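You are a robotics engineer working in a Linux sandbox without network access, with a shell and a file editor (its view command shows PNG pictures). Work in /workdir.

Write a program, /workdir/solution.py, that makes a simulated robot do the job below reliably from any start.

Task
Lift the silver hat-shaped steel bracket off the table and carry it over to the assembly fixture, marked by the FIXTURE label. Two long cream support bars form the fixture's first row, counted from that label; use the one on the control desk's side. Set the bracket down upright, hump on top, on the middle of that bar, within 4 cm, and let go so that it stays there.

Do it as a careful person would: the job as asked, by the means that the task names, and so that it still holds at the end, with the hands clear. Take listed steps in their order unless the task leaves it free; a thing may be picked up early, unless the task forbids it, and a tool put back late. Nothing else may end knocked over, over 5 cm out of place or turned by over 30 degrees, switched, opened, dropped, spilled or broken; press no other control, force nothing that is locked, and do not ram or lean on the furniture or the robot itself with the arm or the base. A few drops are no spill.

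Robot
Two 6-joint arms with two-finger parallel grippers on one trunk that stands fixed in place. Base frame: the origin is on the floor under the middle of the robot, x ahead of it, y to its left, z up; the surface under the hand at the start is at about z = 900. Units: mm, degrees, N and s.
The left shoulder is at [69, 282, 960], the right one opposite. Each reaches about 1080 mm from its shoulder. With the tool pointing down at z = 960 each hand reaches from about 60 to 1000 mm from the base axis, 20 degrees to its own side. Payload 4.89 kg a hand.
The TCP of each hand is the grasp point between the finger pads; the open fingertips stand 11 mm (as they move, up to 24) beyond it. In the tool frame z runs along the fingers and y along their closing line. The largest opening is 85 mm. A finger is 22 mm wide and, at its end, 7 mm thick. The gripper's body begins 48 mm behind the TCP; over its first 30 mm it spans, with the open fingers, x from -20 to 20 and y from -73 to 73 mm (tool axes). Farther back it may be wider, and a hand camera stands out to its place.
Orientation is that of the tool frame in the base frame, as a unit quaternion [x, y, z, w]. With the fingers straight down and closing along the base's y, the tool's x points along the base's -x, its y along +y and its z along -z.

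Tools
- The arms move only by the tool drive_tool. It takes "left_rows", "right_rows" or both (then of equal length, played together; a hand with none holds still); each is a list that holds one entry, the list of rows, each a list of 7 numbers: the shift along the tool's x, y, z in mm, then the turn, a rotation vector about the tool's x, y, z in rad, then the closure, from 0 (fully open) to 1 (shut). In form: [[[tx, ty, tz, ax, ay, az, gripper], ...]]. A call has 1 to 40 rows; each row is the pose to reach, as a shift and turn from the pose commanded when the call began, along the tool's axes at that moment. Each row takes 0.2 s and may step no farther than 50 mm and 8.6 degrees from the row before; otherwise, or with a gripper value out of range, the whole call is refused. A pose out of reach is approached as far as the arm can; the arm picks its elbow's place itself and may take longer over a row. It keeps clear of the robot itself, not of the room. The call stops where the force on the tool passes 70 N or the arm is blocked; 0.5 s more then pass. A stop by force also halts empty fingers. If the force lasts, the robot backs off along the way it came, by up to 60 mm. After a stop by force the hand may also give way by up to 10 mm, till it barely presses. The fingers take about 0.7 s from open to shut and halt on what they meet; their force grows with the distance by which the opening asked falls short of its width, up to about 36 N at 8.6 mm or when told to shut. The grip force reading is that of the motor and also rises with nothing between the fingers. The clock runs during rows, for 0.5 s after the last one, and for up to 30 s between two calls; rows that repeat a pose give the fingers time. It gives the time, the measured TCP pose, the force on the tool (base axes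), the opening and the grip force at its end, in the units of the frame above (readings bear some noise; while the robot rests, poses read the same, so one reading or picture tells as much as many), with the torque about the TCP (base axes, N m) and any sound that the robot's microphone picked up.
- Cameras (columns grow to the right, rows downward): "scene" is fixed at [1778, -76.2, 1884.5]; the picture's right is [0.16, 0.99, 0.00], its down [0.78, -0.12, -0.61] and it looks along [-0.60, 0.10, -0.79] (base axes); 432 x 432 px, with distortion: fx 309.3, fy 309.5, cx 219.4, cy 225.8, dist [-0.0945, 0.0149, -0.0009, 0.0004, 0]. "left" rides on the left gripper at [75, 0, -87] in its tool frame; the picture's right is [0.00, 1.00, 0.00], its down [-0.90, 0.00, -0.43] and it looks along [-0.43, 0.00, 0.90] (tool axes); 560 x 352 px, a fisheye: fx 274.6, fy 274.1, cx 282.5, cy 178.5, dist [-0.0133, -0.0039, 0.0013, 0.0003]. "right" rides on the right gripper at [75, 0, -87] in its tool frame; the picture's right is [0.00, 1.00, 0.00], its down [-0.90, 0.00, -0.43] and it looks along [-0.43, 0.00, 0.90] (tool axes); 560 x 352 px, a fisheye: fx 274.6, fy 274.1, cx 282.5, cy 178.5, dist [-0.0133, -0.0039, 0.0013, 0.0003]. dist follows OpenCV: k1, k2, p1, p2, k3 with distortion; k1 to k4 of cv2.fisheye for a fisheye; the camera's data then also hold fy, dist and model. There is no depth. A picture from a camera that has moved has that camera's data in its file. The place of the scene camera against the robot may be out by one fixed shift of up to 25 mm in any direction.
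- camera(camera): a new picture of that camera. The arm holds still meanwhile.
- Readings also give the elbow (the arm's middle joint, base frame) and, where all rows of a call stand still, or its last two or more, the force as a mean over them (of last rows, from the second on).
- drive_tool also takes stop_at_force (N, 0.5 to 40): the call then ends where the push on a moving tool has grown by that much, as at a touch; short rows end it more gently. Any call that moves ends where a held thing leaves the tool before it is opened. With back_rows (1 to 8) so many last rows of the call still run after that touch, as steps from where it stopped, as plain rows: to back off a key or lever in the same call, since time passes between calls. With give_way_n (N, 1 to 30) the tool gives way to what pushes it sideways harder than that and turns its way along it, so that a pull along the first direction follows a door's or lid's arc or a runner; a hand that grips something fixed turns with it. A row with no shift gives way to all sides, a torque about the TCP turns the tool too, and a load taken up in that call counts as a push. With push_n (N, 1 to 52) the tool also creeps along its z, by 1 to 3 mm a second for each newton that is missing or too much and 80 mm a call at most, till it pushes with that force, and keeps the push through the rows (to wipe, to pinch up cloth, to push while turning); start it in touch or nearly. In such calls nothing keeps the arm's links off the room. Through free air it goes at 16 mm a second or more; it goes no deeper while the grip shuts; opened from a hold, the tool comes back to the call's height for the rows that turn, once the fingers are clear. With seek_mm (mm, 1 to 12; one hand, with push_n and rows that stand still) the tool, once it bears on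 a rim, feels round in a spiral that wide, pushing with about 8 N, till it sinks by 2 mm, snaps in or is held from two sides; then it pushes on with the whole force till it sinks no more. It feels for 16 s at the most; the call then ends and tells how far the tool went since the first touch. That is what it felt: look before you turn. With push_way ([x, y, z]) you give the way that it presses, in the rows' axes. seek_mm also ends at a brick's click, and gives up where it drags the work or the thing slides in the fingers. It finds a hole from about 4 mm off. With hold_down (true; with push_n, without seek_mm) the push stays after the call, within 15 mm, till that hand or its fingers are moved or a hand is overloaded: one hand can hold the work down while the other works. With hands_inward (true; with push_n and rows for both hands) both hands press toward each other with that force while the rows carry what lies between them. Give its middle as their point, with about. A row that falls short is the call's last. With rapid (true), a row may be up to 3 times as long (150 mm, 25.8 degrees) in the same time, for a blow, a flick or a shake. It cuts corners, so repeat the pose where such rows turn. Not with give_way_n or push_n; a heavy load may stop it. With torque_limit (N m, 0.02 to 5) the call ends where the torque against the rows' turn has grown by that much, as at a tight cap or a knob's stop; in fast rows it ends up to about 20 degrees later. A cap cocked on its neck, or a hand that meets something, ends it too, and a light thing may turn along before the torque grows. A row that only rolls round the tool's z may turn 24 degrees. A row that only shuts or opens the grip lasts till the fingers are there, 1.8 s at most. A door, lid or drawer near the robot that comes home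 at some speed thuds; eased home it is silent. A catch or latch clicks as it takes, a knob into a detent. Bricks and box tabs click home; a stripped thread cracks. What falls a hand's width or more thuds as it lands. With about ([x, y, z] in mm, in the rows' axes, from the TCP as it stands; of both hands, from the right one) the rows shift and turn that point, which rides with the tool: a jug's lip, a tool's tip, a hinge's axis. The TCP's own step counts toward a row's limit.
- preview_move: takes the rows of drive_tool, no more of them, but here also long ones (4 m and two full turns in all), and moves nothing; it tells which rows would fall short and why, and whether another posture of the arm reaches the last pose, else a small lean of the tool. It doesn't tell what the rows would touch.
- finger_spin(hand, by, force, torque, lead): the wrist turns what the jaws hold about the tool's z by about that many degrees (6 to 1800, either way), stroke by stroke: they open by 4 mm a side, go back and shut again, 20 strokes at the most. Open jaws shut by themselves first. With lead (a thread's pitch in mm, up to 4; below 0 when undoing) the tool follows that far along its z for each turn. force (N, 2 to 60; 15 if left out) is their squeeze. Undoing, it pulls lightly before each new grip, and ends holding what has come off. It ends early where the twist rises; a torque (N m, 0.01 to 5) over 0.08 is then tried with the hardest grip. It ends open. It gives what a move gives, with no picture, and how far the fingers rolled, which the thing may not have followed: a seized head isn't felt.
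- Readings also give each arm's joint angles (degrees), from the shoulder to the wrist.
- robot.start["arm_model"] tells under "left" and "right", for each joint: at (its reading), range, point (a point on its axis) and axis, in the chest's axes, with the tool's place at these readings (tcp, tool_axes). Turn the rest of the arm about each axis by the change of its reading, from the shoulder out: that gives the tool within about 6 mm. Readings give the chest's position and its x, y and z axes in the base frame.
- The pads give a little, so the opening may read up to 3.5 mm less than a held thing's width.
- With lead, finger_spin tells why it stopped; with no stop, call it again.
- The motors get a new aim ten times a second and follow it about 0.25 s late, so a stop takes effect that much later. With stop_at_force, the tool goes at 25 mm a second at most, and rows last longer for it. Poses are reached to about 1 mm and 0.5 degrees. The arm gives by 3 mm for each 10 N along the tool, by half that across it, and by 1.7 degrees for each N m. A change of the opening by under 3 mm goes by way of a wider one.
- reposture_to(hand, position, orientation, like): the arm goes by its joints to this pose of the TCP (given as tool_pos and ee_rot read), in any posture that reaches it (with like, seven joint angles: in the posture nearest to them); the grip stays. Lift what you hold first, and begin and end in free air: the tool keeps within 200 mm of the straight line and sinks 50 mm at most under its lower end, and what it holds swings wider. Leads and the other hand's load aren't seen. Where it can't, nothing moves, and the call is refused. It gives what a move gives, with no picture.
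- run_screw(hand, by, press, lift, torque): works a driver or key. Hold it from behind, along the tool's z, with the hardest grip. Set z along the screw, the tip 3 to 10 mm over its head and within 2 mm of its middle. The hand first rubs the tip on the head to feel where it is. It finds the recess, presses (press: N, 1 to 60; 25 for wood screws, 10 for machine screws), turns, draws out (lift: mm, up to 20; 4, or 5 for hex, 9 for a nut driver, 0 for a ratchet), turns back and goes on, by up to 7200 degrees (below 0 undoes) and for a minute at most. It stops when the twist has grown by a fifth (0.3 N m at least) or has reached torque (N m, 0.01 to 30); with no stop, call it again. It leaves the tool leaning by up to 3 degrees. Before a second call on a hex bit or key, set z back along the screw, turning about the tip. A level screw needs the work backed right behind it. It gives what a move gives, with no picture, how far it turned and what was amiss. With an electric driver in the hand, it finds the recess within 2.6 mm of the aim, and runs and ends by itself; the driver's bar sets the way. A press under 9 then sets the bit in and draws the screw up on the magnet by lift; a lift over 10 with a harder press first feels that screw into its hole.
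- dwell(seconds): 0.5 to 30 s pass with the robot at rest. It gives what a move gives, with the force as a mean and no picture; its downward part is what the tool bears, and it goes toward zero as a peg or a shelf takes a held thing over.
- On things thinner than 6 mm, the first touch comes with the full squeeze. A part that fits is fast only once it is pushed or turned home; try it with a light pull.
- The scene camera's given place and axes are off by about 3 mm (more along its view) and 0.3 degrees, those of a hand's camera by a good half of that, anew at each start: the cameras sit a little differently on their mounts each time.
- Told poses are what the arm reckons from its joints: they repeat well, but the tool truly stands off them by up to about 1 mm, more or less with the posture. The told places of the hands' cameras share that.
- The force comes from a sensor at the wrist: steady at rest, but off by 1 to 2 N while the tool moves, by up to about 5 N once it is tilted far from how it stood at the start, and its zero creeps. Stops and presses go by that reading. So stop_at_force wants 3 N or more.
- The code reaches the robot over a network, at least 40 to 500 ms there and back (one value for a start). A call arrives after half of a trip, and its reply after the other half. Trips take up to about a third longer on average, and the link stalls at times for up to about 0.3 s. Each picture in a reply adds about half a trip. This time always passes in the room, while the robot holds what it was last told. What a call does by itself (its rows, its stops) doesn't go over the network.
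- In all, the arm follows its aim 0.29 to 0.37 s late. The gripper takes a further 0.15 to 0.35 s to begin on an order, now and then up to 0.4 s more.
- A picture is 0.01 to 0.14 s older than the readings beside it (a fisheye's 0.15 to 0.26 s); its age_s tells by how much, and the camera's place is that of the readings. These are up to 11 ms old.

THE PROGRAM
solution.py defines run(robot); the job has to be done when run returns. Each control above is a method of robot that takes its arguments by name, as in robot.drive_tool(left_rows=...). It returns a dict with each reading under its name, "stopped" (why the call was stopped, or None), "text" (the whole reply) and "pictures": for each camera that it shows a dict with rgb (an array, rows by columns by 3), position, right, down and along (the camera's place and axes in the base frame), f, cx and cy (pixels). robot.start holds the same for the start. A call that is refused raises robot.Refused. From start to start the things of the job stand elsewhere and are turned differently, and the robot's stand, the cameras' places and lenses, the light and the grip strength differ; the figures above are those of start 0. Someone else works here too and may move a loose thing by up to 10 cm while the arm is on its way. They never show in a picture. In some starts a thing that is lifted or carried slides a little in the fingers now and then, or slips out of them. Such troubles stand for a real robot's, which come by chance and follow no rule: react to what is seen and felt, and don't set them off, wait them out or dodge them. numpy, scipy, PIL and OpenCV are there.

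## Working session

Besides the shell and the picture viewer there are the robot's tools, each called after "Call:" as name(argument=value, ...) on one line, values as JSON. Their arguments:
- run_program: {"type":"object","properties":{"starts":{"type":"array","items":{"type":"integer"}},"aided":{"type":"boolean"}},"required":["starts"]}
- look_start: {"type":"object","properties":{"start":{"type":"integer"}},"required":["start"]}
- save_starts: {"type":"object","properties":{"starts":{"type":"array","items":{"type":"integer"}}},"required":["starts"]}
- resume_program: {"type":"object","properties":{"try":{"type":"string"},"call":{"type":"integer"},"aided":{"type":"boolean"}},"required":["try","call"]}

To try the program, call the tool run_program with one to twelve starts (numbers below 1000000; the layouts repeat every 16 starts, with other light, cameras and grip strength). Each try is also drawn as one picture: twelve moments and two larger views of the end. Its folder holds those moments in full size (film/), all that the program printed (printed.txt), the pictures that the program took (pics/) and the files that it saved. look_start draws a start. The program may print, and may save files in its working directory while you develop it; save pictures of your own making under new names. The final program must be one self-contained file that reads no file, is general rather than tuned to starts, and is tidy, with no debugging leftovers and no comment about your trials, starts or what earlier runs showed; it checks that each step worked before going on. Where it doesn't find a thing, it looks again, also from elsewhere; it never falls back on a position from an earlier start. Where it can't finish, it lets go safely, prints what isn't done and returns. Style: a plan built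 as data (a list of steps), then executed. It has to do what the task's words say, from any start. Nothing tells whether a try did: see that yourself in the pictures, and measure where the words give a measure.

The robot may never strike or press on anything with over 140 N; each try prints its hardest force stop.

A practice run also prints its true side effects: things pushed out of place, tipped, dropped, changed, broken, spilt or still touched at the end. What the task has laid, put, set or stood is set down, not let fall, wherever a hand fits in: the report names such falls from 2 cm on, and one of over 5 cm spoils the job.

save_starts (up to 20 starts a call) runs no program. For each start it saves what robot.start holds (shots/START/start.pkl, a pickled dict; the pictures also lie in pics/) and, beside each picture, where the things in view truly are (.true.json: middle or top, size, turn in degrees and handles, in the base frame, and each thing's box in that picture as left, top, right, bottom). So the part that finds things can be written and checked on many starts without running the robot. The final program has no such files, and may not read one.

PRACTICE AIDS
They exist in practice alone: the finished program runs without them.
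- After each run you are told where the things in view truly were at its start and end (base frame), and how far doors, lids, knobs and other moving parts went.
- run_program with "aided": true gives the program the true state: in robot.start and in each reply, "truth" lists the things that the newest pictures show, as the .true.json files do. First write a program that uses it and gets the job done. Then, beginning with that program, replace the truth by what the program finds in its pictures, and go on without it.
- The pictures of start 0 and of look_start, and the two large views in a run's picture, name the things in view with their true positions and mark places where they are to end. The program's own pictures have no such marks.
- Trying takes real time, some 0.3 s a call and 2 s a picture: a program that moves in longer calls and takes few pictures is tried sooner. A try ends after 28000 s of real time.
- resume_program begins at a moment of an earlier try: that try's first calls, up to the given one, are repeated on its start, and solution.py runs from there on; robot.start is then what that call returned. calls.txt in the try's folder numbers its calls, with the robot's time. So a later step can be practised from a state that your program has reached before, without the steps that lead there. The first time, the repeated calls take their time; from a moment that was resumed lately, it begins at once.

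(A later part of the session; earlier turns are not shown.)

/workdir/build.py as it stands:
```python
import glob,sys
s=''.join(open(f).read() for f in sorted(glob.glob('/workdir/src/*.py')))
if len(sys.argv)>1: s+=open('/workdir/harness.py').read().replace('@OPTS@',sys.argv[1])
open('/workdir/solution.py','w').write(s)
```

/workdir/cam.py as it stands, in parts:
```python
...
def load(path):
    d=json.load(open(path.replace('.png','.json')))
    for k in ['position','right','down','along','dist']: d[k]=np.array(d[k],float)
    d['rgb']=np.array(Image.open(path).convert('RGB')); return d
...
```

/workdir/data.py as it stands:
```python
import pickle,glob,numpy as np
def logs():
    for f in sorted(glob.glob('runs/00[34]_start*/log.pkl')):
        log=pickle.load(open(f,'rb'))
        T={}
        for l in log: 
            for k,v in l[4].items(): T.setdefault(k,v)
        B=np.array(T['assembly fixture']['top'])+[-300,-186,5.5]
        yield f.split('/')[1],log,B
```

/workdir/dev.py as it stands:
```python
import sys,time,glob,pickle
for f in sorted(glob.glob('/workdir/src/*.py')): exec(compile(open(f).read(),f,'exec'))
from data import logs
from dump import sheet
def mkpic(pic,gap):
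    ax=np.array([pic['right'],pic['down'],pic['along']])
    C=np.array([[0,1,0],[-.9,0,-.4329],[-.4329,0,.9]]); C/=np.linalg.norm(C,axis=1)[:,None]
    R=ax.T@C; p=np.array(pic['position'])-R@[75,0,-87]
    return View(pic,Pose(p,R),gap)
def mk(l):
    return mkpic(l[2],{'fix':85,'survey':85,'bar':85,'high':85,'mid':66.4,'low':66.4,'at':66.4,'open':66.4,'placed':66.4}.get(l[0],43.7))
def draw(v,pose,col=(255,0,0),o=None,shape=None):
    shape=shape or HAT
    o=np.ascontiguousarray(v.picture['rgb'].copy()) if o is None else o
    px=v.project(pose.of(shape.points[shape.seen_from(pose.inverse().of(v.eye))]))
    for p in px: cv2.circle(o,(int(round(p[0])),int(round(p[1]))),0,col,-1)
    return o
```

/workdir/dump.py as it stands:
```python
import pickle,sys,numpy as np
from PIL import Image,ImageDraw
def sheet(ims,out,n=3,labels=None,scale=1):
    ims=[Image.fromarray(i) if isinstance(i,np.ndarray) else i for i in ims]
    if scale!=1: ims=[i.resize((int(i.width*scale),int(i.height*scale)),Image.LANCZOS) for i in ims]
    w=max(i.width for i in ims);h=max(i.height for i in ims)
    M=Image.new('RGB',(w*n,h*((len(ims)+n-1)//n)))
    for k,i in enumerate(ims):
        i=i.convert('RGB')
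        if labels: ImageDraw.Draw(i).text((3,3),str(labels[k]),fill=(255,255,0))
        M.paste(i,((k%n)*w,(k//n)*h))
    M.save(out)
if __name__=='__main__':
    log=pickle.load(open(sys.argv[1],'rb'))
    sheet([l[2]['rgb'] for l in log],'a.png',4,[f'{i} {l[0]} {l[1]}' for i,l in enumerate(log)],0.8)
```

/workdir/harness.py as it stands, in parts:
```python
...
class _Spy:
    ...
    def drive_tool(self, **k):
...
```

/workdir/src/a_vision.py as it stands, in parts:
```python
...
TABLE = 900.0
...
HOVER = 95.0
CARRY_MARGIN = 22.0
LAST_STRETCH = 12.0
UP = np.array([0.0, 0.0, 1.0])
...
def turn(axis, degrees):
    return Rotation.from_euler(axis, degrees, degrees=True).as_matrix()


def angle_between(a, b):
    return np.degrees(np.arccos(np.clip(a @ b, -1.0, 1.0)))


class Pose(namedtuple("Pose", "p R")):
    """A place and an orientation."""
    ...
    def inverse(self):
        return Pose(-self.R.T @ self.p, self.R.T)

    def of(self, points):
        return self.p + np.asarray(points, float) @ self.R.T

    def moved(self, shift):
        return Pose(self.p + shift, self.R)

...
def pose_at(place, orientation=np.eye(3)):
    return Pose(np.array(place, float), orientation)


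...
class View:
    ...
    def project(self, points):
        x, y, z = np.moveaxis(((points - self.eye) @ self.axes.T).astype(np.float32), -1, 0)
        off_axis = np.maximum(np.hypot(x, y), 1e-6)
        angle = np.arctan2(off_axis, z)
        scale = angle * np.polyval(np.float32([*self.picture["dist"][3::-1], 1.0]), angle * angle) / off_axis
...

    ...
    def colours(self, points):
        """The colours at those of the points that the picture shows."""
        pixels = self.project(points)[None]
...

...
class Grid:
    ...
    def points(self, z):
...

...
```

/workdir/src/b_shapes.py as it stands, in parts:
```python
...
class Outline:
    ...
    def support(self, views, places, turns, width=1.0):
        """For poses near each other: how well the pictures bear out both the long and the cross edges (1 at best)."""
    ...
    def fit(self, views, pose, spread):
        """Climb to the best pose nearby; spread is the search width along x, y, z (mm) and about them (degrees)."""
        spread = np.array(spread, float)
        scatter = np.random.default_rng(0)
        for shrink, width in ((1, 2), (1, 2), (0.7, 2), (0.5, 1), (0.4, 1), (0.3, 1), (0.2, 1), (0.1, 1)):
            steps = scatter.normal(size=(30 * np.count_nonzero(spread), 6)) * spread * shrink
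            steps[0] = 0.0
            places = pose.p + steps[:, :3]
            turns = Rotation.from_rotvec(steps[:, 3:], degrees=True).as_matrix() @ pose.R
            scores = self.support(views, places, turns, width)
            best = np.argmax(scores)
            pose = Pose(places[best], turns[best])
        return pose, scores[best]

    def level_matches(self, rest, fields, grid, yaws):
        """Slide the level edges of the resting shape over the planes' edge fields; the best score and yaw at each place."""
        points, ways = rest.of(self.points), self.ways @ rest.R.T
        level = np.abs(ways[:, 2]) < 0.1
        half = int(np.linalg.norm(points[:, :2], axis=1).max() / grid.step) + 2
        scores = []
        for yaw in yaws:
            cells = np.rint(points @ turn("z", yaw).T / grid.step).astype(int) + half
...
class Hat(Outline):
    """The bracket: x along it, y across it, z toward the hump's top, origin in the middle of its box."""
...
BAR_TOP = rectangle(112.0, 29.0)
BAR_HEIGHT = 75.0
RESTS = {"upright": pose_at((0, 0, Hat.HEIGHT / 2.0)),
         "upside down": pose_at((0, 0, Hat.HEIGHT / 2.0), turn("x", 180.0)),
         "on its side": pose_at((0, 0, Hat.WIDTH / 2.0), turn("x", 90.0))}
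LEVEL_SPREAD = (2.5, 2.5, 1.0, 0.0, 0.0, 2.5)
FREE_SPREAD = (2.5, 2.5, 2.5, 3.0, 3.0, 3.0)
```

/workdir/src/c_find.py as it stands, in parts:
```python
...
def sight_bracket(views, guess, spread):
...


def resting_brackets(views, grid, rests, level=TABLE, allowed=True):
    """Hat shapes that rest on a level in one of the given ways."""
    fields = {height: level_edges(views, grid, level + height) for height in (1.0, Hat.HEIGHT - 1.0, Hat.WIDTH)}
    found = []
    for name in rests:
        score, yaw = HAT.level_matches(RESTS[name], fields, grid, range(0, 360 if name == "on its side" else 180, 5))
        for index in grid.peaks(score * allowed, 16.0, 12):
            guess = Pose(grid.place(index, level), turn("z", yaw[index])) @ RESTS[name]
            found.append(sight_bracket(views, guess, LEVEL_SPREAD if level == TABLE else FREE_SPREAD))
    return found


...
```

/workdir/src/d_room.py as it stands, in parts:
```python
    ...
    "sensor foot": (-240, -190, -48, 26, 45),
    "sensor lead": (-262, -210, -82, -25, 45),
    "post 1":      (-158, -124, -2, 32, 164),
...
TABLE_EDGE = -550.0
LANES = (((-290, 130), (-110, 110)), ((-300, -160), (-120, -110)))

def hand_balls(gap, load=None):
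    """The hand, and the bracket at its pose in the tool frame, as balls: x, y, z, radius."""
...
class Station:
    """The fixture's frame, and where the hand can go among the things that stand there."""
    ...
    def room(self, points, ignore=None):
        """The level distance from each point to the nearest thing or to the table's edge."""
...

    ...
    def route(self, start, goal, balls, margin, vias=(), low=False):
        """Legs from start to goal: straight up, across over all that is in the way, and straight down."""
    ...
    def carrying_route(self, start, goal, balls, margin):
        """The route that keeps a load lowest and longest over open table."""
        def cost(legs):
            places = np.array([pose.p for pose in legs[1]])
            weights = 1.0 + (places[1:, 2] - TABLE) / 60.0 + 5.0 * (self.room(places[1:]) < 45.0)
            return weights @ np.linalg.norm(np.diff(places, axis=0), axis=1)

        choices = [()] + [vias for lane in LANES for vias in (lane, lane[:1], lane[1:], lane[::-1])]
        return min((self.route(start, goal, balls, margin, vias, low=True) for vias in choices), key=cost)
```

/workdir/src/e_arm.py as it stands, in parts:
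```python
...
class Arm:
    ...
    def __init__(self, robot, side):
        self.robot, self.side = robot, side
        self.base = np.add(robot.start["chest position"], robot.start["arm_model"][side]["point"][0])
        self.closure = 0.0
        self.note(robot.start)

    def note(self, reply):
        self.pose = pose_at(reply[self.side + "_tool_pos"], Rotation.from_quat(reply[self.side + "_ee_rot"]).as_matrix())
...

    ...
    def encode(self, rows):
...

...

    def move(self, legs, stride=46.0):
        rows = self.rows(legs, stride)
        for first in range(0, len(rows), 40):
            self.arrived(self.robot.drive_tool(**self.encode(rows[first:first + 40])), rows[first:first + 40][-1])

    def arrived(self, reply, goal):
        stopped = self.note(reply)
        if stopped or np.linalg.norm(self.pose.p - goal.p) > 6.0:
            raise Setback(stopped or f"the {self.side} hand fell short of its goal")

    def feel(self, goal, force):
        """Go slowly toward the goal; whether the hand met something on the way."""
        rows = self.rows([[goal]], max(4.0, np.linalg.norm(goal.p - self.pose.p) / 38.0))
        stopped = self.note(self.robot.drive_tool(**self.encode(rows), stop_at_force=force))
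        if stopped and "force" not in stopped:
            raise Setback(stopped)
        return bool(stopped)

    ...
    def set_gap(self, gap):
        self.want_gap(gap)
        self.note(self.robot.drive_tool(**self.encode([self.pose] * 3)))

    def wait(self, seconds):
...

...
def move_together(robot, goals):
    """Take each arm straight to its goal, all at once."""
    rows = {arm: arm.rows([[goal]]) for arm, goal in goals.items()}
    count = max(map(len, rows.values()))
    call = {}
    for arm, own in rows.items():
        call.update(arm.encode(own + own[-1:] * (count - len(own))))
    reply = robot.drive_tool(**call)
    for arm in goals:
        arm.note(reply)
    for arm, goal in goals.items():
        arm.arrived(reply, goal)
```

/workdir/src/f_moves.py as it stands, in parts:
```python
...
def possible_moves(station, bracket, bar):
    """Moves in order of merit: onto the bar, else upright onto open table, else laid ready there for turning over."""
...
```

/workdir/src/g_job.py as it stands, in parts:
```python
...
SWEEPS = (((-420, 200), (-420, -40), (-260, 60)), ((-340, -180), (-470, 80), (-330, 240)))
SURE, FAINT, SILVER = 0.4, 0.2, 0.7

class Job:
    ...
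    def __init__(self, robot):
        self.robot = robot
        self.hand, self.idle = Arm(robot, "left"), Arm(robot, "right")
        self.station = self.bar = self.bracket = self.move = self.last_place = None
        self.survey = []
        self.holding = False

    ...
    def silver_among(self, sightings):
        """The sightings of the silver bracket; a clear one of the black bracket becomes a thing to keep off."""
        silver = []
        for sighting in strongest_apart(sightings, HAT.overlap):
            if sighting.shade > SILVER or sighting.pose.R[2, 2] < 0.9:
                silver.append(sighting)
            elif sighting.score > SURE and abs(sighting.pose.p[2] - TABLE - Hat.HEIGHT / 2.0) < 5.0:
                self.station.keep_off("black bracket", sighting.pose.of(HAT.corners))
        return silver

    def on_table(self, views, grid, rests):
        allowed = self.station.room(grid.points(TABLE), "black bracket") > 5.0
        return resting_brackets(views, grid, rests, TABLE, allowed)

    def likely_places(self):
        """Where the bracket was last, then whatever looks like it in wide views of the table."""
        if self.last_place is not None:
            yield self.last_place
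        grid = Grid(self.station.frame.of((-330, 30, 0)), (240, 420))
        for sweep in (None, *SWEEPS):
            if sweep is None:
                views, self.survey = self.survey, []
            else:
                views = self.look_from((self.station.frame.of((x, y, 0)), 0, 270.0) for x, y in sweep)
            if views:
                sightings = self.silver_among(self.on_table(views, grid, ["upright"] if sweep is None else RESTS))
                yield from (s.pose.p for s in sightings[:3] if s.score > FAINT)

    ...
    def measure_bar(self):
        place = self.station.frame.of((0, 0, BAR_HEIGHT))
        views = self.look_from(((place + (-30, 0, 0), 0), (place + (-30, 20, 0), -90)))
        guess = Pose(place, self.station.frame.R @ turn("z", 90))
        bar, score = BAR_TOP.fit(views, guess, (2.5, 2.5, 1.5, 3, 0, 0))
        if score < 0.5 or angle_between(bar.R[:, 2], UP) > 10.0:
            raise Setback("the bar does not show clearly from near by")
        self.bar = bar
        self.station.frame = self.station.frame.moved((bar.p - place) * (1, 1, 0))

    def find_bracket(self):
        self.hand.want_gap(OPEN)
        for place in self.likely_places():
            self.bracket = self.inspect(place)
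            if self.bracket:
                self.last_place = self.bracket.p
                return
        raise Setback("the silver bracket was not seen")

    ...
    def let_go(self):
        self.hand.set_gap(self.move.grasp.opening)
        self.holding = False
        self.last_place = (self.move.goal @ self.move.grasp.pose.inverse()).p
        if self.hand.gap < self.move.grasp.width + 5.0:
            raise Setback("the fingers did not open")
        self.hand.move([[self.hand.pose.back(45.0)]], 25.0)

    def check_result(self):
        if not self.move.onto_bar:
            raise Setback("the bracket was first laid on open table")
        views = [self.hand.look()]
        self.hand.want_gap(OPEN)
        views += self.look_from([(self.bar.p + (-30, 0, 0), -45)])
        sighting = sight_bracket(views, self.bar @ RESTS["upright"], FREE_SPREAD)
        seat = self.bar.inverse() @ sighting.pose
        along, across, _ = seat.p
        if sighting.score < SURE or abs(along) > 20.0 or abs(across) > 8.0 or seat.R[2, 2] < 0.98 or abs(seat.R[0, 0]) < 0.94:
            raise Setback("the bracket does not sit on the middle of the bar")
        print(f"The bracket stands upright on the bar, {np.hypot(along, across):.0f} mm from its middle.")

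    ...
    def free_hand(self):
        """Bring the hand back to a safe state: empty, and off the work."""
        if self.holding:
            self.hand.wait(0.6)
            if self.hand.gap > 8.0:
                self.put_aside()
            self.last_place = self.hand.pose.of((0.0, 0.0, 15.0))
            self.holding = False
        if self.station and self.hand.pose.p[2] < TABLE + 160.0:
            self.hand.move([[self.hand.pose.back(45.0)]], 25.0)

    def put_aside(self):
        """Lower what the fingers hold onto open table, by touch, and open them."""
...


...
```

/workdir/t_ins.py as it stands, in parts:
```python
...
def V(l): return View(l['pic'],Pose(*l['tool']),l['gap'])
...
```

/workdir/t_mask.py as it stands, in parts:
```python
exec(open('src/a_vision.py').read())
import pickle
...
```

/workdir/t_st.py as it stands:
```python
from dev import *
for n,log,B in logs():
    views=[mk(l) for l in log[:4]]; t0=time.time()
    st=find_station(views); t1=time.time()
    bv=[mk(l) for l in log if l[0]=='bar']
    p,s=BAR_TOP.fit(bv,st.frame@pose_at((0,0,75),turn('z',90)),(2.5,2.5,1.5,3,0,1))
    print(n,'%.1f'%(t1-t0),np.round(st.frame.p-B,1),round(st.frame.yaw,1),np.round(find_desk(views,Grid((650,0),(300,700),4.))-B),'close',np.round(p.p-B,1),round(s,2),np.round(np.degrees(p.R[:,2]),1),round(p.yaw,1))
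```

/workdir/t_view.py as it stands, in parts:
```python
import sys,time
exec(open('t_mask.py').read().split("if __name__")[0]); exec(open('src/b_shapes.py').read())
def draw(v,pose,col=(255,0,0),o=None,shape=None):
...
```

View /workdir/a.png

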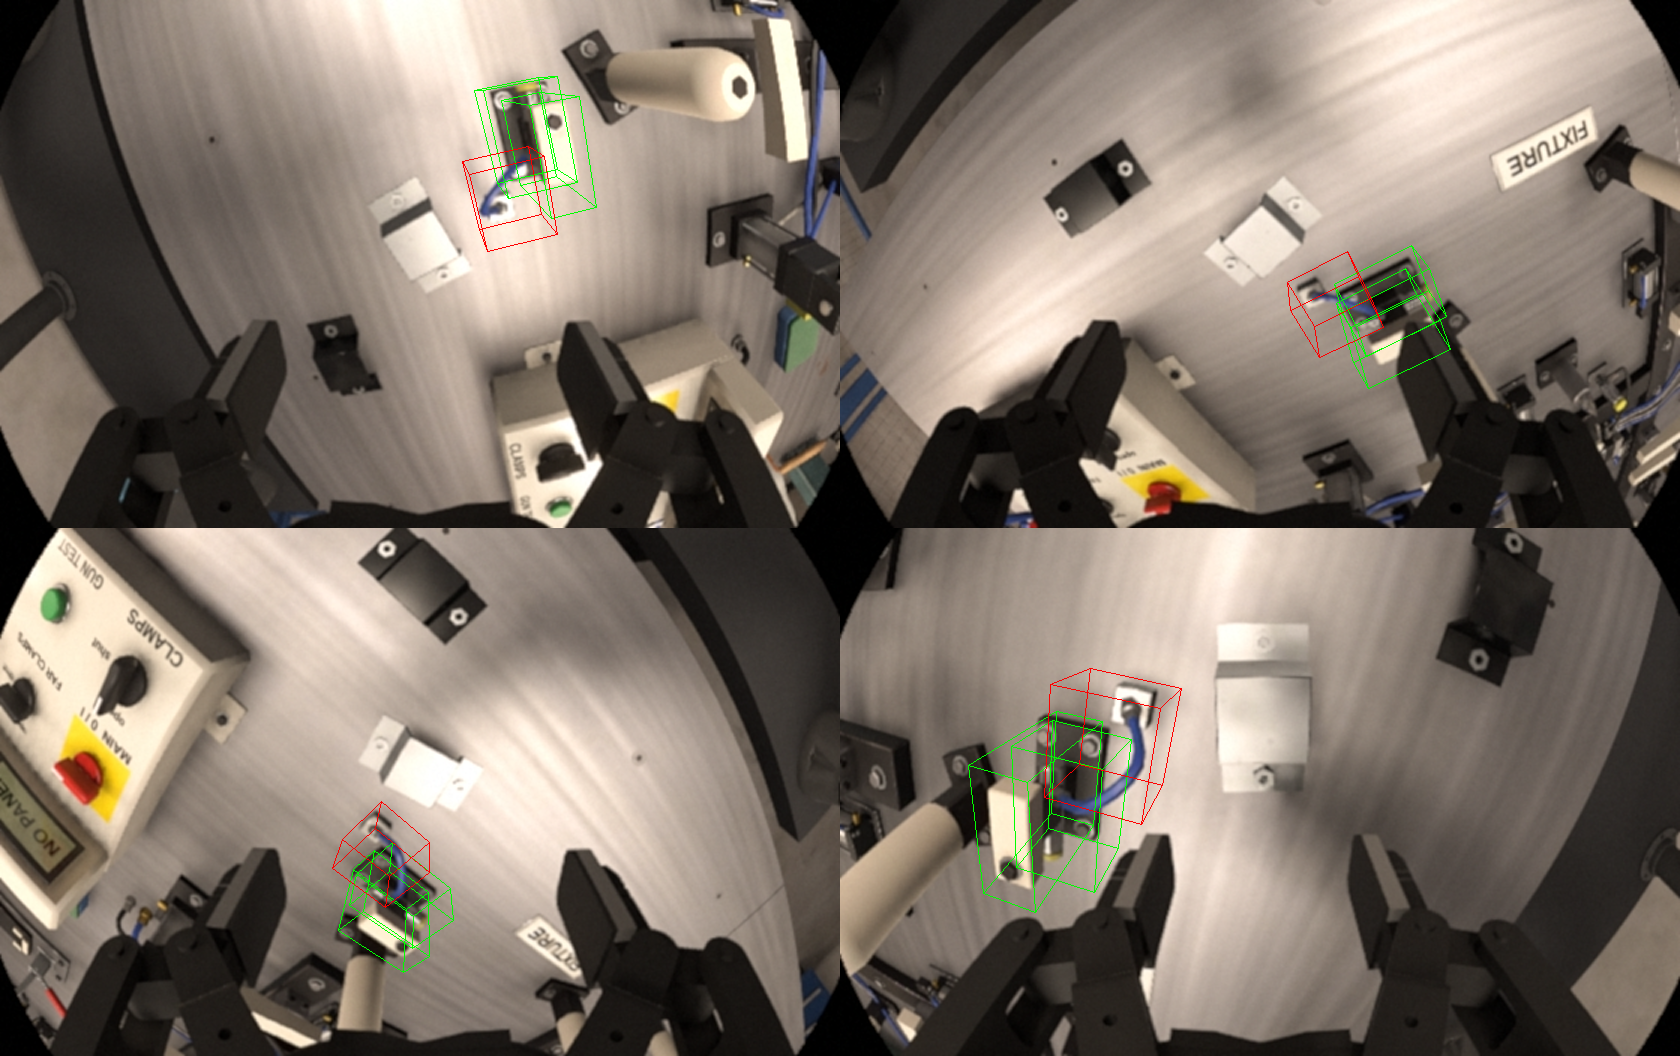

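```bash
cd /workdir && cat > t_sens2.py <<'EOF'
from dev import *
from t_ins import V
L=pickle.load(open('runs/011_start12/views.pkl','rb'))
bar=Pose(*L[12]['bar']); st=Station(bar.p,0)
X,Y,Z=np.meshgrid(np.arange(-280,-190,1.),np.arange(-100,10,1.),np.arange(0,80,1.),indexing='ij')
P=st.frame.of(np.stack([X,Y,Z],-1).reshape(-1,3)); cnt=0
for i in (12,13,14,15,16,17):
    v=V(L[i]); r,g,b=np.moveaxis(v.rgb,-1,0); m=cv2.dilate((b>r+25).astype(np.uint8),np.ones((3,3)))
    px=np.rint(v.project(P)).astype(int); ok=(px[:,0]>=0)&(px[:,0]<560)&(px[:,1]>=0)&(px[:,1]<352); px[~ok]=0
    cnt=cnt+m[px[:,1],px[:,0]]*ok
print(np.bincount(cnt))
Q=st.frame.inverse().of(P[cnt>=5])
for y in range(-80,-10,6):
    q=Q[(Q[:,1]>=y)&(Q[:,1]<y+6)]
    if len(q): print(y,len(q),np.round(q.min(0)),np.round(q.max(0)))
EOF
python t_sens2.py
```

```text
[642370  89841  32390  15256   6831   3993   1319]
-68 85 [-253.  -66.   14.] [-243.  -63.   31.]
-62 878 [-258.  -62.    6.] [-239.  -57.   45.]
-56 1165 [-259.  -56.    0.] [-238.  -51.   52.]
-50 1083 [-257.  -50.    4.] [-241.  -45.   57.]
-44 718 [-254.  -44.   14.] [-244.  -39.   58.]
-38 503 [-249.  -38.   34.] [-237.  -33.   59.]
-32 638 [-243.  -32.   41.] [-223.  -27.   58.]
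-26 242 [-237.  -26.   39.] [-221.  -22.   52.]
```

```bash
cd /workdir && python - <<'EOF'
import re
s=open('src/d_room.py').read()
s=s.replace('"sensor lead": (-262, -210, -82, -25, 45),','"sensor lead": (-259, -218, -76, -22, 56),')
s=s.replace('((-300, -160), (-120, -110))','((-270, -150), (-110, -70))')
open('src/d_room.py','w').write(s)
EOF
cat > t_lane.py <<'EOF'
from dev import *
import json
bar=pose_at((720,-56,975.5),turn('x',-4.5)@turn('z',90)); st=Station(bar.p,0)
for k in range(16):
    T=[t for f in glob.glob(f'shots/{k}/**/*.true.json',recursive=True) for t in (lambda j: j if isinstance(j,list) else j.get('things',[]))(json.load(open(f)))]
    d={t['name']:t for t in T}
    if 'silver hat bracket' not in d or 'assembly fixture' not in d: print(k,'?',list(d)); continue
    F=np.array(d['assembly fixture'].get('top') or d['assembly fixture']['centre']); s=d['silver hat bracket']; rel=np.array(s['centre'])-(F+(-300,-186,0))
    b=pose_at((720+rel[0],-56+rel[1],900),turn('z',s['yaw']))@RESTS['upright']
    ms=possible_moves(st,b,bar)
    if not ms: print(k,'none'); continue
    m=ms[0]
    legs=st.carrying_route((b@m.grasp.pose).moved(22*UP),m.goal.moved(12*m.normal),hand_balls(44,m.grasp.pose.inverse()),22)
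    print(k,rel[:2],s['yaw'],m.onto_bar,'c%.0f'%m.grasp.cost,' '.join('%d,%d,%d'%tuple(p.p-[720,-56,900]) for p in legs[1][::6]+legs[1][-1:]))
EOF
python t_lane.py
```

```text
0 [-370.  256.] 5.0 True c0 -370,256,68 -338,205,106 -306,155,75 -261,126,48 -202,120,70 -143,113,129 -92,92,189 -49,51,168 -7,9,130 0,2,129
1 [-473.  203.] -76.0 True c0 -473,203,48 -418,181,48 -363,159,48 -308,137,48 -250,125,92 -192,119,97 -133,112,156 -84,85,194 -42,44,135 0,2,129 0,2,129
2 [-319.   13.] -91.0 True c0 -319,13,48 -304,70,48 -290,128,64 -232,123,99 -173,117,114 -114,110,173 -70,71,179 -28,30,128 0,2,129
3 [-417.   19.] -115.0 True c0 -417,19,48 -372,57,48 -327,96,48 -281,129,95 -222,122,95 -163,115,121 -106,106,180 -63,64,176 -21,23,129 0,2,129
4 [-495.   64.] -108.0 True c0 -495,64,48 -437,82,48 -380,100,48 -323,119,48 -265,127,100 -205,120,93 -146,114,139 -93,93,199 -50,51,155 -7,9,130 0,2,129
5 [-502.   40.] 44.0 True c0 -502,40,48 -447,63,48 -392,86,48 -337,109,48 -282,129,94 -223,122,86 -164,116,118 -106,106,177 -63,65,179 -21,23,129 0,2,129
6 [-447.  110.] -61.0 True c0 -447,110,48 -388,110,48 -329,110,48 -270,110,48 -211,110,77 -152,110,136 -98,98,195 -56,57,147 -14,16,129 0,2,129
7 [-306.   63.] 149.0 True c0 -306,63,48 -292,120,48 -241,124,48 -182,118,49 -123,111,67 -77,78,126 -35,37,127 0,2,129
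8 [-312. -199.] 76.0 True c0 -312,-199,119 -262,-167,106 -213,-135,100 -163,-104,133 -114,-72,191 -65,-40,175 -16,-7,130 0,2,129
9 [-515.    2.] -138.0 True c0 -515,2,48 -463,31,48 -411,60,48 -360,90,48 -308,119,70 -252,125,93 -193,119,89 -134,112,148 -85,85,202 -42,44,150 0,2,129 0,2,129
10 [-350.  132.] -39.0 True c0 -350,132,48 -291,126,48 -232,121,48 -173,115,53 -114,110,71 -70,71,130 -28,30,128 0,2,129
11 [-365.  -25.] 161.0 True c0 -365,-25,48 -339,28,48 -313,82,48 -283,129,48 -224,122,48 -164,116,52 -106,106,83 -64,65,138 -21,23,129 0,2,129
12 [-309.  -78.] -75.0 False c36 -303,-99,84 -324,-44,53 -345,11,57 -366,66,62 -379,103,64
13 [-457.   57.] -96.0 True c0 -457,57,48 -402,80,48 -347,104,48 -293,128,68 -234,123,100 -174,117,110 -115,110,170 -71,72,180 -28,30,128 0,2,129
14 [-480.    5.] -129.0 True c0 -480,5,48 -430,37,48 -381,70,48 -331,102,48 -280,128,96 -222,122,91 -163,115,120 -106,106,179 -63,64,178 -21,23,129 0,2,129
15 [-398.  159.] -168.0 True c0 -398,159,48 -339,149,48 -280,139,48 -222,129,50 -163,119,109 -106,106,169 -63,65,188 -21,23,129 0,2,129
```

```bash
cd /workdir && cat > t_lane2.py <<'EOF'
from dev import *
import itertools
bar=pose_at((720,-56,975.5),turn('x',-4.5)@turn('z',90)); st=Station(bar.p,0)
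LAY=[(-370,256,5),(-473,203,-76),(-319,13,-91),(-417,19,-115),(-502,40,44),(-447,110,-61),(-306,63,149),(-312,-199,76),(-515,2,-138),(-350,132,-39),(-365,-25,161),(-398,159,-168),(-380,-120,20)]
def cost(legs):
    places = np.array([pose.p for pose in legs[1]])
    weights = 1.0 + (places[1:, 2] - TABLE) / 60.0 + 5.0 * (st.room(places[1:]) < 45.0)
    return weights @ np.linalg.norm(np.diff(places, axis=0), axis=1)
A=[(),((-290,130),),((-290,110),),((-260,115),),((-250,130),),((-270,-150),),((-250,-135),)]
Bv=[(),((-110,110),),((-90,125),),((-70,125),),((-75,115),),((-60,115),),((-110,-70),),((-70,-85),),((-90,-85),),((-110,-100),)]
for x,y,yaw in LAY:
    b=pose_at((720+x,-56+y,900),turn('z',yaw))@RESTS['upright']; m=possible_moves(st,b,bar)[0]
    R=[]
    for a,c in itertools.product(A,Bv):
        legs=st.route((b@m.grasp.pose).moved(22*UP),m.goal.moved(12*m.normal),hand_balls(44,m.grasp.pose.inverse()),20,a+c,low=True)
        R.append((round(cost(legs)),a+c,round(max(p.p[2] for p in legs[1])-900),legs))
    R.sort(key=lambda r:r[0]); print(x,y,yaw,[r[:3] for r in R[:3]])
    print('      ',' '.join('%d,%d,%d'%tuple(p.p-[720,-56,900]) for p in R[0][3][1][::5]))
EOF
python t_lane2.py
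```

```text
-370 256 5 [(2017, ((-290, 130), (-90, 125)), 144), (2031, ((-250, 130), (-90, 125)), 144), (2034, ((-290, 130), (-75, 115)), 145)]
       -370,256,63 -343,214,102 -317,173,91 -291,131,48 -242,128,48 -193,127,48 -144,126,56 -95,125,105 -64,89,143 -34,50,122 -5,10,128
-473 203 -76 [(1937, ((-290, 110), (-75, 115)), 143), (1989, ((-260, 115), (-75, 115)), 143), (2039, ((-290, 110), (-90, 125)), 141)]
       -473,203,48 -428,180,48 -384,158,48 -340,135,48 -296,113,48 -247,110,48 -197,112,48 -148,113,49 -98,114,88 -60,93,133 -33,52,125 -5,11,128
-319 13 -91 [(1743, ((-290, 110), (-75, 115)), 144), (1774, ((-260, 115), (-75, 115)), 144), (1823, ((-290, 110), (-90, 125)), 142)]
       -319,13,48 -304,59,48 -290,106,48 -244,111,48 -195,112,49 -146,113,48 -97,114,88 -60,92,137 -32,51,123 -5,11,128
-417 19 -115 [(1842, ((-260, 115), (-90, 125)), 143), (1851, ((-290, 110), (-90, 125)), 143), (1851, ((-260, 115), (-75, 115)), 144)]
       -417,19,48 -374,44,48 -332,70,48 -290,96,48 -245,115,48 -196,118,48 -146,121,48 -97,124,86 -64,90,136 -35,50,122 -5,10,128
-502 40 44 [(1968, ((-260, 115), (-90, 125)), 143), (1969, ((-290, 110), (-90, 125)), 143), (1981, ((-290, 110), (-75, 115)), 144)]
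       -502,40,48 -454,54,48 -407,69,48 -359,84,48 -312,98,48 -265,113,48 -215,117,48 -166,120,48 -116,123,71 -76,106,120 -47,66,138 -17,26,127
-447 110 -61 [(1851, ((-290, 110), (-75, 115)), 143), (1852, ((-75, 115),), 143), (1852, ((-260, 115), (-75, 115)), 143)]
       -447,110,48 -397,110,48 -347,110,48 -297,110,48 -248,110,48 -198,112,48 -148,113,51 -99,114,87 -60,93,129 -33,52,126 -5,11,128
-306 63 149 [(1612, ((-260, 115), (-90, 125)), 138), (1617, ((-260, 115), (-110, 110)), 128), (1628, ((-250, 130), (-110, 110)), 128)]
       -306,63,48 -273,99,48 -231,116,48 -182,119,48 -133,122,48 -87,121,86 -58,81,122 -29,42,122 0,2,127
-312 -199 76 [(2251, ((-270, -150), (-90, -85)), 216), (2256, ((-90, -85),), 216), (2261, ((-270, -150), (-110, -100)), 215)]
       -312,-199,116 -280,-161,98 -238,-138,95 -192,-122,109 -146,-105,134 -100,-88,183 -62,-58,215 -27,-24,170
-515 2 -138 [(2059, ((-260, 115), (-90, 125)), 143), (2061, ((-290, 110), (-90, 125)), 143), (2082, ((-260, 115), (-75, 115)), 144)]
       -515,2,48 -469,21,48 -424,41,48 -379,61,48 -334,81,48 -289,101,48 -243,115,48 -194,118,48 -145,121,48 -95,124,92 -64,90,139 -35,50,122 -5,10,128
-350 132 -39 [(1669, ((-260, 115), (-90, 125)), 139), (1671, ((-110, 110),), 128), (1671, ((-290, 130), (-110, 110)), 128)]
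       -350,132,48 -301,122,48 -253,115,48 -204,118,48 -154,121,48 -105,124,66 -70,98,112 -40,58,134 -11,18,127
-365 -25 161 [(1817, ((-260, 115), (-90, 125)), 139), (1819, ((-260, 115), (-75, 115)), 142), (1823, ((-260, 115), (-110, 110)), 128)]
       -365,-25,48 -335,14,48 -305,54,48 -275,94,48 -236,116,48 -186,119,48 -137,122,48 -88,122,84 -58,82,122 -29,42,122 0,2,127
-398 159 -168 [(1779, ((-90, 125),), 144), (1780, ((-250, 130), (-90, 125)), 144), (1782, ((-290, 130), (-90, 125)), 144)]
       -398,159,48 -349,153,48 -300,148,48 -251,142,48 -202,137,48 -154,132,48 -105,126,95 -69,97,140 -40,58,123 -11,18,127
-380 -120 20 [(2020, ((-290, 110), (-90, 125)), 143), (2030, ((-290, 110), (-75, 115)), 144), (2030, ((-270, -150), (-110, -70)), 128)]
       -380,-120,48 -361,-73,48 -343,-27,48 -325,19,48 -307,65,48 -287,110,48 -237,113,48 -187,117,48 -137,121,55 -88,123,105 -59,83,143 -29,43,124 0,2,127
```

```bash
cd /workdir && python - <<'EOF'
s=open('src/d_room.py').read()
s=s.replace('LANES = (((-290, 130), (-110, 110)), ((-270, -150), (-110, -70)))','# The lane of open table that leads round the sensor and between the posts to the bar.\nLANE = ((-330, -70), (-280, 112), (-85, 122))')
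s=s.replace('weights = 1.0 + (places[1:, 2] - TABLE) / 60.0 + 5.0 * (self.room(places[1:]) < 45.0)','weights = 1.0 + ((places[1:, 2] - TABLE) / 70.0) ** 2 + 5.0 * (self.room(places[1:]) < 45.0)')
s=s.replace('choices = [()] + [vias for lane in LANES for vias in (lane, lane[:1], lane[1:], lane[::-1])]','choices = [(), LANE, LANE[1:], LANE[2:], LANE[:1], LANE[:0:-1]]')
open('src/d_room.py','w').write(s)
s=open('src/a_vision.py').read()
s=s.replace('CARRY_MARGIN = 22.0','CARRY_MARGIN = 20.0')
open('src/a_vision.py','w').write(s)
EOF
sed -i 's/inverse()),22)/inverse()),20)/' t_lane.py; python t_lane.py
```

```text
0 [-370.  256.] 5.0 True c0 -370,256,63 -338,205,103 -307,155,69 -272,112,48 -213,115,48 -154,118,48 -96,121,107 -57,83,144 -22,34,126 0,2,127
1 [-473.  203.] -76.0 True c0 -473,203,48 -419,177,48 -365,152,48 -311,126,48 -255,113,48 -196,116,82 -136,119,48 -80,115,101 -46,67,141 -11,19,127 0,2,127
2 [-319.   13.] -91.0 True c0 -319,13,48 -297,68,48 -266,112,48 -207,115,77 -147,118,48 -88,121,91 -52,75,142 -17,27,127 0,2,127
3 [-417.   19.] -115.0 True c0 -417,19,48 -367,52,48 -318,86,48 -266,112,48 -207,115,48 -147,118,48 -87,121,97 -52,75,143 -17,27,127 0,2,127
4 [-495.   64.] -108.0 True c0 -495,64,48 -436,72,48 -378,80,48 -319,88,48 -261,97,48 -202,105,48 -144,113,50 -86,121,97 -51,74,143 -17,26,127 0,2,127
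5 [-502.   40.] 44.0 True c0 -502,40,48 -445,58,48 -388,76,48 -332,95,48 -275,112,48 -216,115,48 -156,118,48 -97,121,94 -57,83,143 -23,35,126 0,2,127
6 [-447.  110.] -61.0 True c0 -447,110,48 -387,110,48 -327,111,48 -267,112,48 -207,115,52 -148,118,48 -88,121,90 -52,76,140 -17,27,127 0,2,127
7 [-306.   63.] 149.0 True c0 -306,63,48 -275,112,48 -216,115,48 -156,118,48 -97,121,80 -57,83,123 -23,35,126 0,2,127
8 [-312. -199.] 76.0 True c0 -312,-199,116 -320,-140,64 -328,-81,48 -317,-24,60 -301,32,48 -286,89,48 -244,113,58 -185,116,60 -125,119,56 -74,107,115 -40,59,131 -5,11,128 0,2,127
9 [-515.    2.] -138.0 True c0 -515,2,48 -461,27,48 -407,52,48 -354,77,48 -300,102,48 -243,113,48 -184,116,48 -125,119,65 -74,107,124 -40,59,129 -5,10,128 0,2,127
10 [-350.  132.] -39.0 True c0 -350,132,48 -293,115,48 -234,114,48 -175,117,48 -116,120,60 -68,99,116 -34,51,126 0,2,127 0,2,127
11 [-365.  -25.] 161.0 True c0 -365,-25,48 -333,25,48 -302,75,48 -263,112,48 -204,115,48 -145,118,48 -86,121,90 -51,75,135 -17,27,127 0,2,127
12 [-309.  -78.] -75.0 False c36 -303,-99,79 -335,-50,51 -352,7,55 -368,64,60 -379,103,62
13 [-457.   57.] -96.0 True c0 -457,57,48 -398,67,48 -340,77,48 -281,87,59 -223,97,48 -164,108,53 -106,118,74 -63,91,133 -28,43,123 0,2,127
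14 [-480.    5.] -129.0 True c0 -480,5,48 -427,33,48 -374,61,48 -321,89,48 -267,112,48 -207,115,48 -148,118,48 -88,121,101 -52,76,143 -17,27,127 0,2,127
15 [-398.  159.] -168.0 True c0 -398,159,48 -339,152,48 -281,145,48 -222,138,48 -164,131,48 -105,124,98 -62,90,143 -28,42,125 0,2,127
```

```bash
cd /workdir && python - <<'EOF'
s=open('src/b_shapes.py').read()
s=s.replace('''            pose = Pose(places[best], turns[best])
        return pose, scores[best]
''','''            pose = Pose(places[best], turns[best])
        return pose, self.agreement(views, pose)

    def agreement(self, views, pose):
        """The mean support of the pictures that show the pose, each allowed its camera's small error."""
        nudges = np.array([(across, down) for across in range(-2, 3) for down in range(-2, 3)], float)
        turns = np.repeat(pose.R[None], len(nudges), axis=0)
        scores = [self.support([view], pose.p + nudges @ view.axes[:2], turns).max() for view in views]
        return np.average(scores, weights=[1 + len(view.colours(pose.of(self.points))) ** 2 for view in views])
''')
s=s.replace('''            best = np.argmax(scores)
            pose = Pose(places[best], turns[best])''','''            best = np.argmax(scores)
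            pose = Pose(places[best], turns[best])''')
s=s.replace('''            scores = self.support(views, places, turns, width)
            best = np.argmax(scores)
''','''            best = np.argmax(self.support(views, places, turns, width))
''')
open('src/b_shapes.py','w').write(s)
s=open('src/c_find.py').read()
s=s.replace('''            found.append(sight_bracket(views, guess, LEVEL_SPREAD if level == TABLE else FREE_SPREAD))
''','''            sighting = sight_bracket(views, guess, LEVEL_SPREAD if level == TABLE else FREE_SPREAD)
            if level == TABLE:
                sighting.pose.p[2] = guess.p[2]
            found.append(sighting)
''')
open('src/c_find.py','w').write(s)
s=open('src/g_job.py').read()
s=s.replace('SURE, FAINT, SILVER = 0.4, 0.2, 0.7','SURE, FAINT, SILVER = 0.42, 0.25, 0.55')
s=s.replace('''        self.station = self.bar = self.bracket = self.move = self.last_place = None
        self.survey = []
''','''        self.station = self.bar = self.bracket = self.move = None
        self.survey, self.last_places = [], []
''')
s=s.replace('''        if self.last_place is not None:
            yield self.last_place
''','''        yield from self.last_places
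''')
s=s.replace('self.last_place = self.bracket.p','self.last_places = [self.bracket.p]')
s=s.replace('self.last_place = (self.move.goal @ self.move.grasp.pose.inverse()).p','self.last_places = [(self.move.goal @ self.move.grasp.pose.inverse()).p]')
s=s.replace('''            self.hand.wait(0.6)
            if self.hand.gap > 8.0:
                self.put_aside()
            self.last_place = self.hand.pose.of((0.0, 0.0, 15.0))
''','''            self.hand.wait(0.6)
            if self.hand.gap > 8.0:
                self.put_aside()
                self.last_places = [self.hand.pose.p]
            else:
                self.last_places = [self.hand.trail[rows_back] for rows_back in (-4, -1)]
''')
s=s.replace('allowed = self.station.room(grid.points(TABLE), "black bracket") > 5.0','allowed = self.station.room(grid.points(TABLE), "black bracket") > 8.0')
s=s.replace('abs(along) > 20.0','abs(along) > 15.0')
s=s.replace('abs(sighting.pose.p[2] - TABLE - Hat.HEIGHT / 2.0) < 5.0','sighting.pose.p[2] < TABLE + Hat.HEIGHT')
open('src/g_job.py','w').write(s)
s=open('src/e_arm.py').read()
s=s.replace('''        self.closure = 0.0
        self.note(robot.start)
''','''        self.closure = 0.0
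        self.note(robot.start)
        self.trail = []
''')
s=s.replace('''    def move(self, legs, stride=46.0):
        rows = self.rows(legs, stride)
        for first in range(0, len(rows), 40):
            self.arrived(self.robot.drive_tool(**self.encode(rows[first:first + 40])), rows[first:first + 40][-1])
''','''    def drive(self, rows, **options):
        """One call; the places of the rows that were passed join the trail."""
        stopped = self.note(self.robot.drive_tool(**self.encode(rows), **options))
        passed = np.argmin([np.linalg.norm(row.p - self.pose.p) for row in rows[::-1]])
        self.trail += [row.p for row in rows[:len(rows) - passed]]
        return stopped

    def move(self, legs, stride=46.0):
        rows = self.rows(legs, stride)
        for first in range(0, len(rows), 40):
            self.check_arrival(self.drive(rows[first:first + 40]), rows[first:first + 40][-1])
''')
s=s.replace('''    def arrived(self, reply, goal):
        stopped = self.note(reply)
        if stopped''','''    def check_arrival(self, stopped, goal):
        if stopped''')
s=s.replace('stopped = self.note(self.robot.drive_tool(**self.encode(rows), stop_at_force=force))','stopped = self.drive(rows, stop_at_force=force)')
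s=s.replace('self.note(self.robot.drive_tool(**self.encode([self.pose] * 3)))','self.drive([self.pose] * 3)')
s=s.replace('''    for arm in goals:
        arm.note(reply)
    for arm, goal in goals.items():
        arm.arrived(reply, goal)''','''    stops = {arm: arm.note(reply) for arm in goals}
    for arm, goal in goals.items():
        arm.check_arrival(stops[arm], goal)''')
open('src/e_arm.py','w').write(s)
EOF
python t_st.py 2>&1 | tail -15; python build.py "dict(loud=1,drops=2,where=(1,4),seed=1)"
```

```text
003_start0 1.6 [ -3.2  -1.2 -75.5] -0.0 [-144. -298.  -76.] close [-1.1 -1.   1.7] 0.92 [-0.   2.9 57.2] 91.2
003_start1 1.5 [ -0.4   3.5 -75.5] 0.2 [-140. -302.  -76.] close [-1.8 -0.6  3.1] 0.92 [-0.1  3.5 57.2] 90.9
003_start3 1.5 [  1.5   1.5 -75.5] 0.3 [-150. -296.  -76.] close [ 2.1  2.5 -2.3] 0.65 [-0.   3.3 57.2] 91.6
004_start1 1.6 [ -0.4   3.5 -75.5] 0.2 [-140. -302.  -76.] close [-1.6 -0.3  2.8] 0.93 [-0.1  3.1 57.2] 91.2
004_start2 1.5 [  1.3   1.9 -75.5] 0.5 [-158. -290.  -76.] close [ 1.8  0.2 -2.3] 0.83 [-0.   1.7 57.3] 91.7
004_start3 1.5 [  1.5   1.5 -75.5] 0.3 [-150. -296.  -76.] close [-0.6  1.8  1.4] 0.83 [ 0.1  5.7 57. ] 89.8
004_start4 1.5 [ -3.2   0.1 -75.5] 0.3 [-142. -304.  -76.] close [-3.5 -0.1  3.2] 0.96 [-0.   3.7 57.2] 91.1
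004_start5 1.5 [  2.4   0.1 -75.5] 0.4 [-150. -296.  -76.] close [0.3 0.1 2.3] 0.85 [ 0.   4.6 57.1] 90.3
004_start6 1.5 [ -2.7  -1.6 -75.5] -0.6 [-150. -298.  -76.] close [-1.4 -1.   4.5] 0.92 [-0.   3.5 57.2] 90.6
004_start7 1.4 [ -1.4   2.8 -75.5] 0.4 [-150. -300.  -76.] close [-1.8  1.4 -0. ] 0.94 [ 0.   3.1 57.2] 90.6
004_start9 1.5 [ -3.9  -0.4 -75.5] -0.3 [-154. -300.  -76.] close [-3.2  0.9 -0.3] 0.88 [-0.1 -2.5 57.2] 94.3
```

```bash
cd /workdir && python - <<'EOF'
s=open('src/g_job.py').read()
s=s.replace('for rows_back in (-4, -1)','for rows_back in (-5, -1)')
s=s.replace('''        guess = Pose(place, self.station.frame.R @ turn("z", 90))
        bar, score = BAR_TOP.fit(views, guess, (2.5, 2.5, 1.5, 3, 0, 0))
        if score < 0.5 or angle_between(bar.R[:, 2], UP) > 10.0:
''','''        guess = Pose(place, self.station.frame.R @ turn("z", 90) @ turn("y", BAR_SLOPE))
        bar, score = BAR_TOP.fit(views, guess, (2.5, 2.5, 1.5, 0, 0, 0))
        if score < 0.5:
''')
open('src/g_job.py','w').write(s)
s=open('src/b_shapes.py').read()
s=s.replace('BAR_HEIGHT = 75.0\n','BAR_HEIGHT, BAR_SLOPE = 75.0, 4.5\n')
open('src/b_shapes.py','w').write(s)
EOF
python -c "
from dev import *
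print((turn('z',90)@turn('y',4.5))[:,2], turn('x',-4.5)[:,2])"; python build.py "dict(loud=1,drops=1,where=(1,4),seed=1,patience={'find the silver bracket':5})"
```

```text
[1.74214189e-17 7.84590957e-02 9.96917334e-01] [0.         0.0784591  0.99691733]
```

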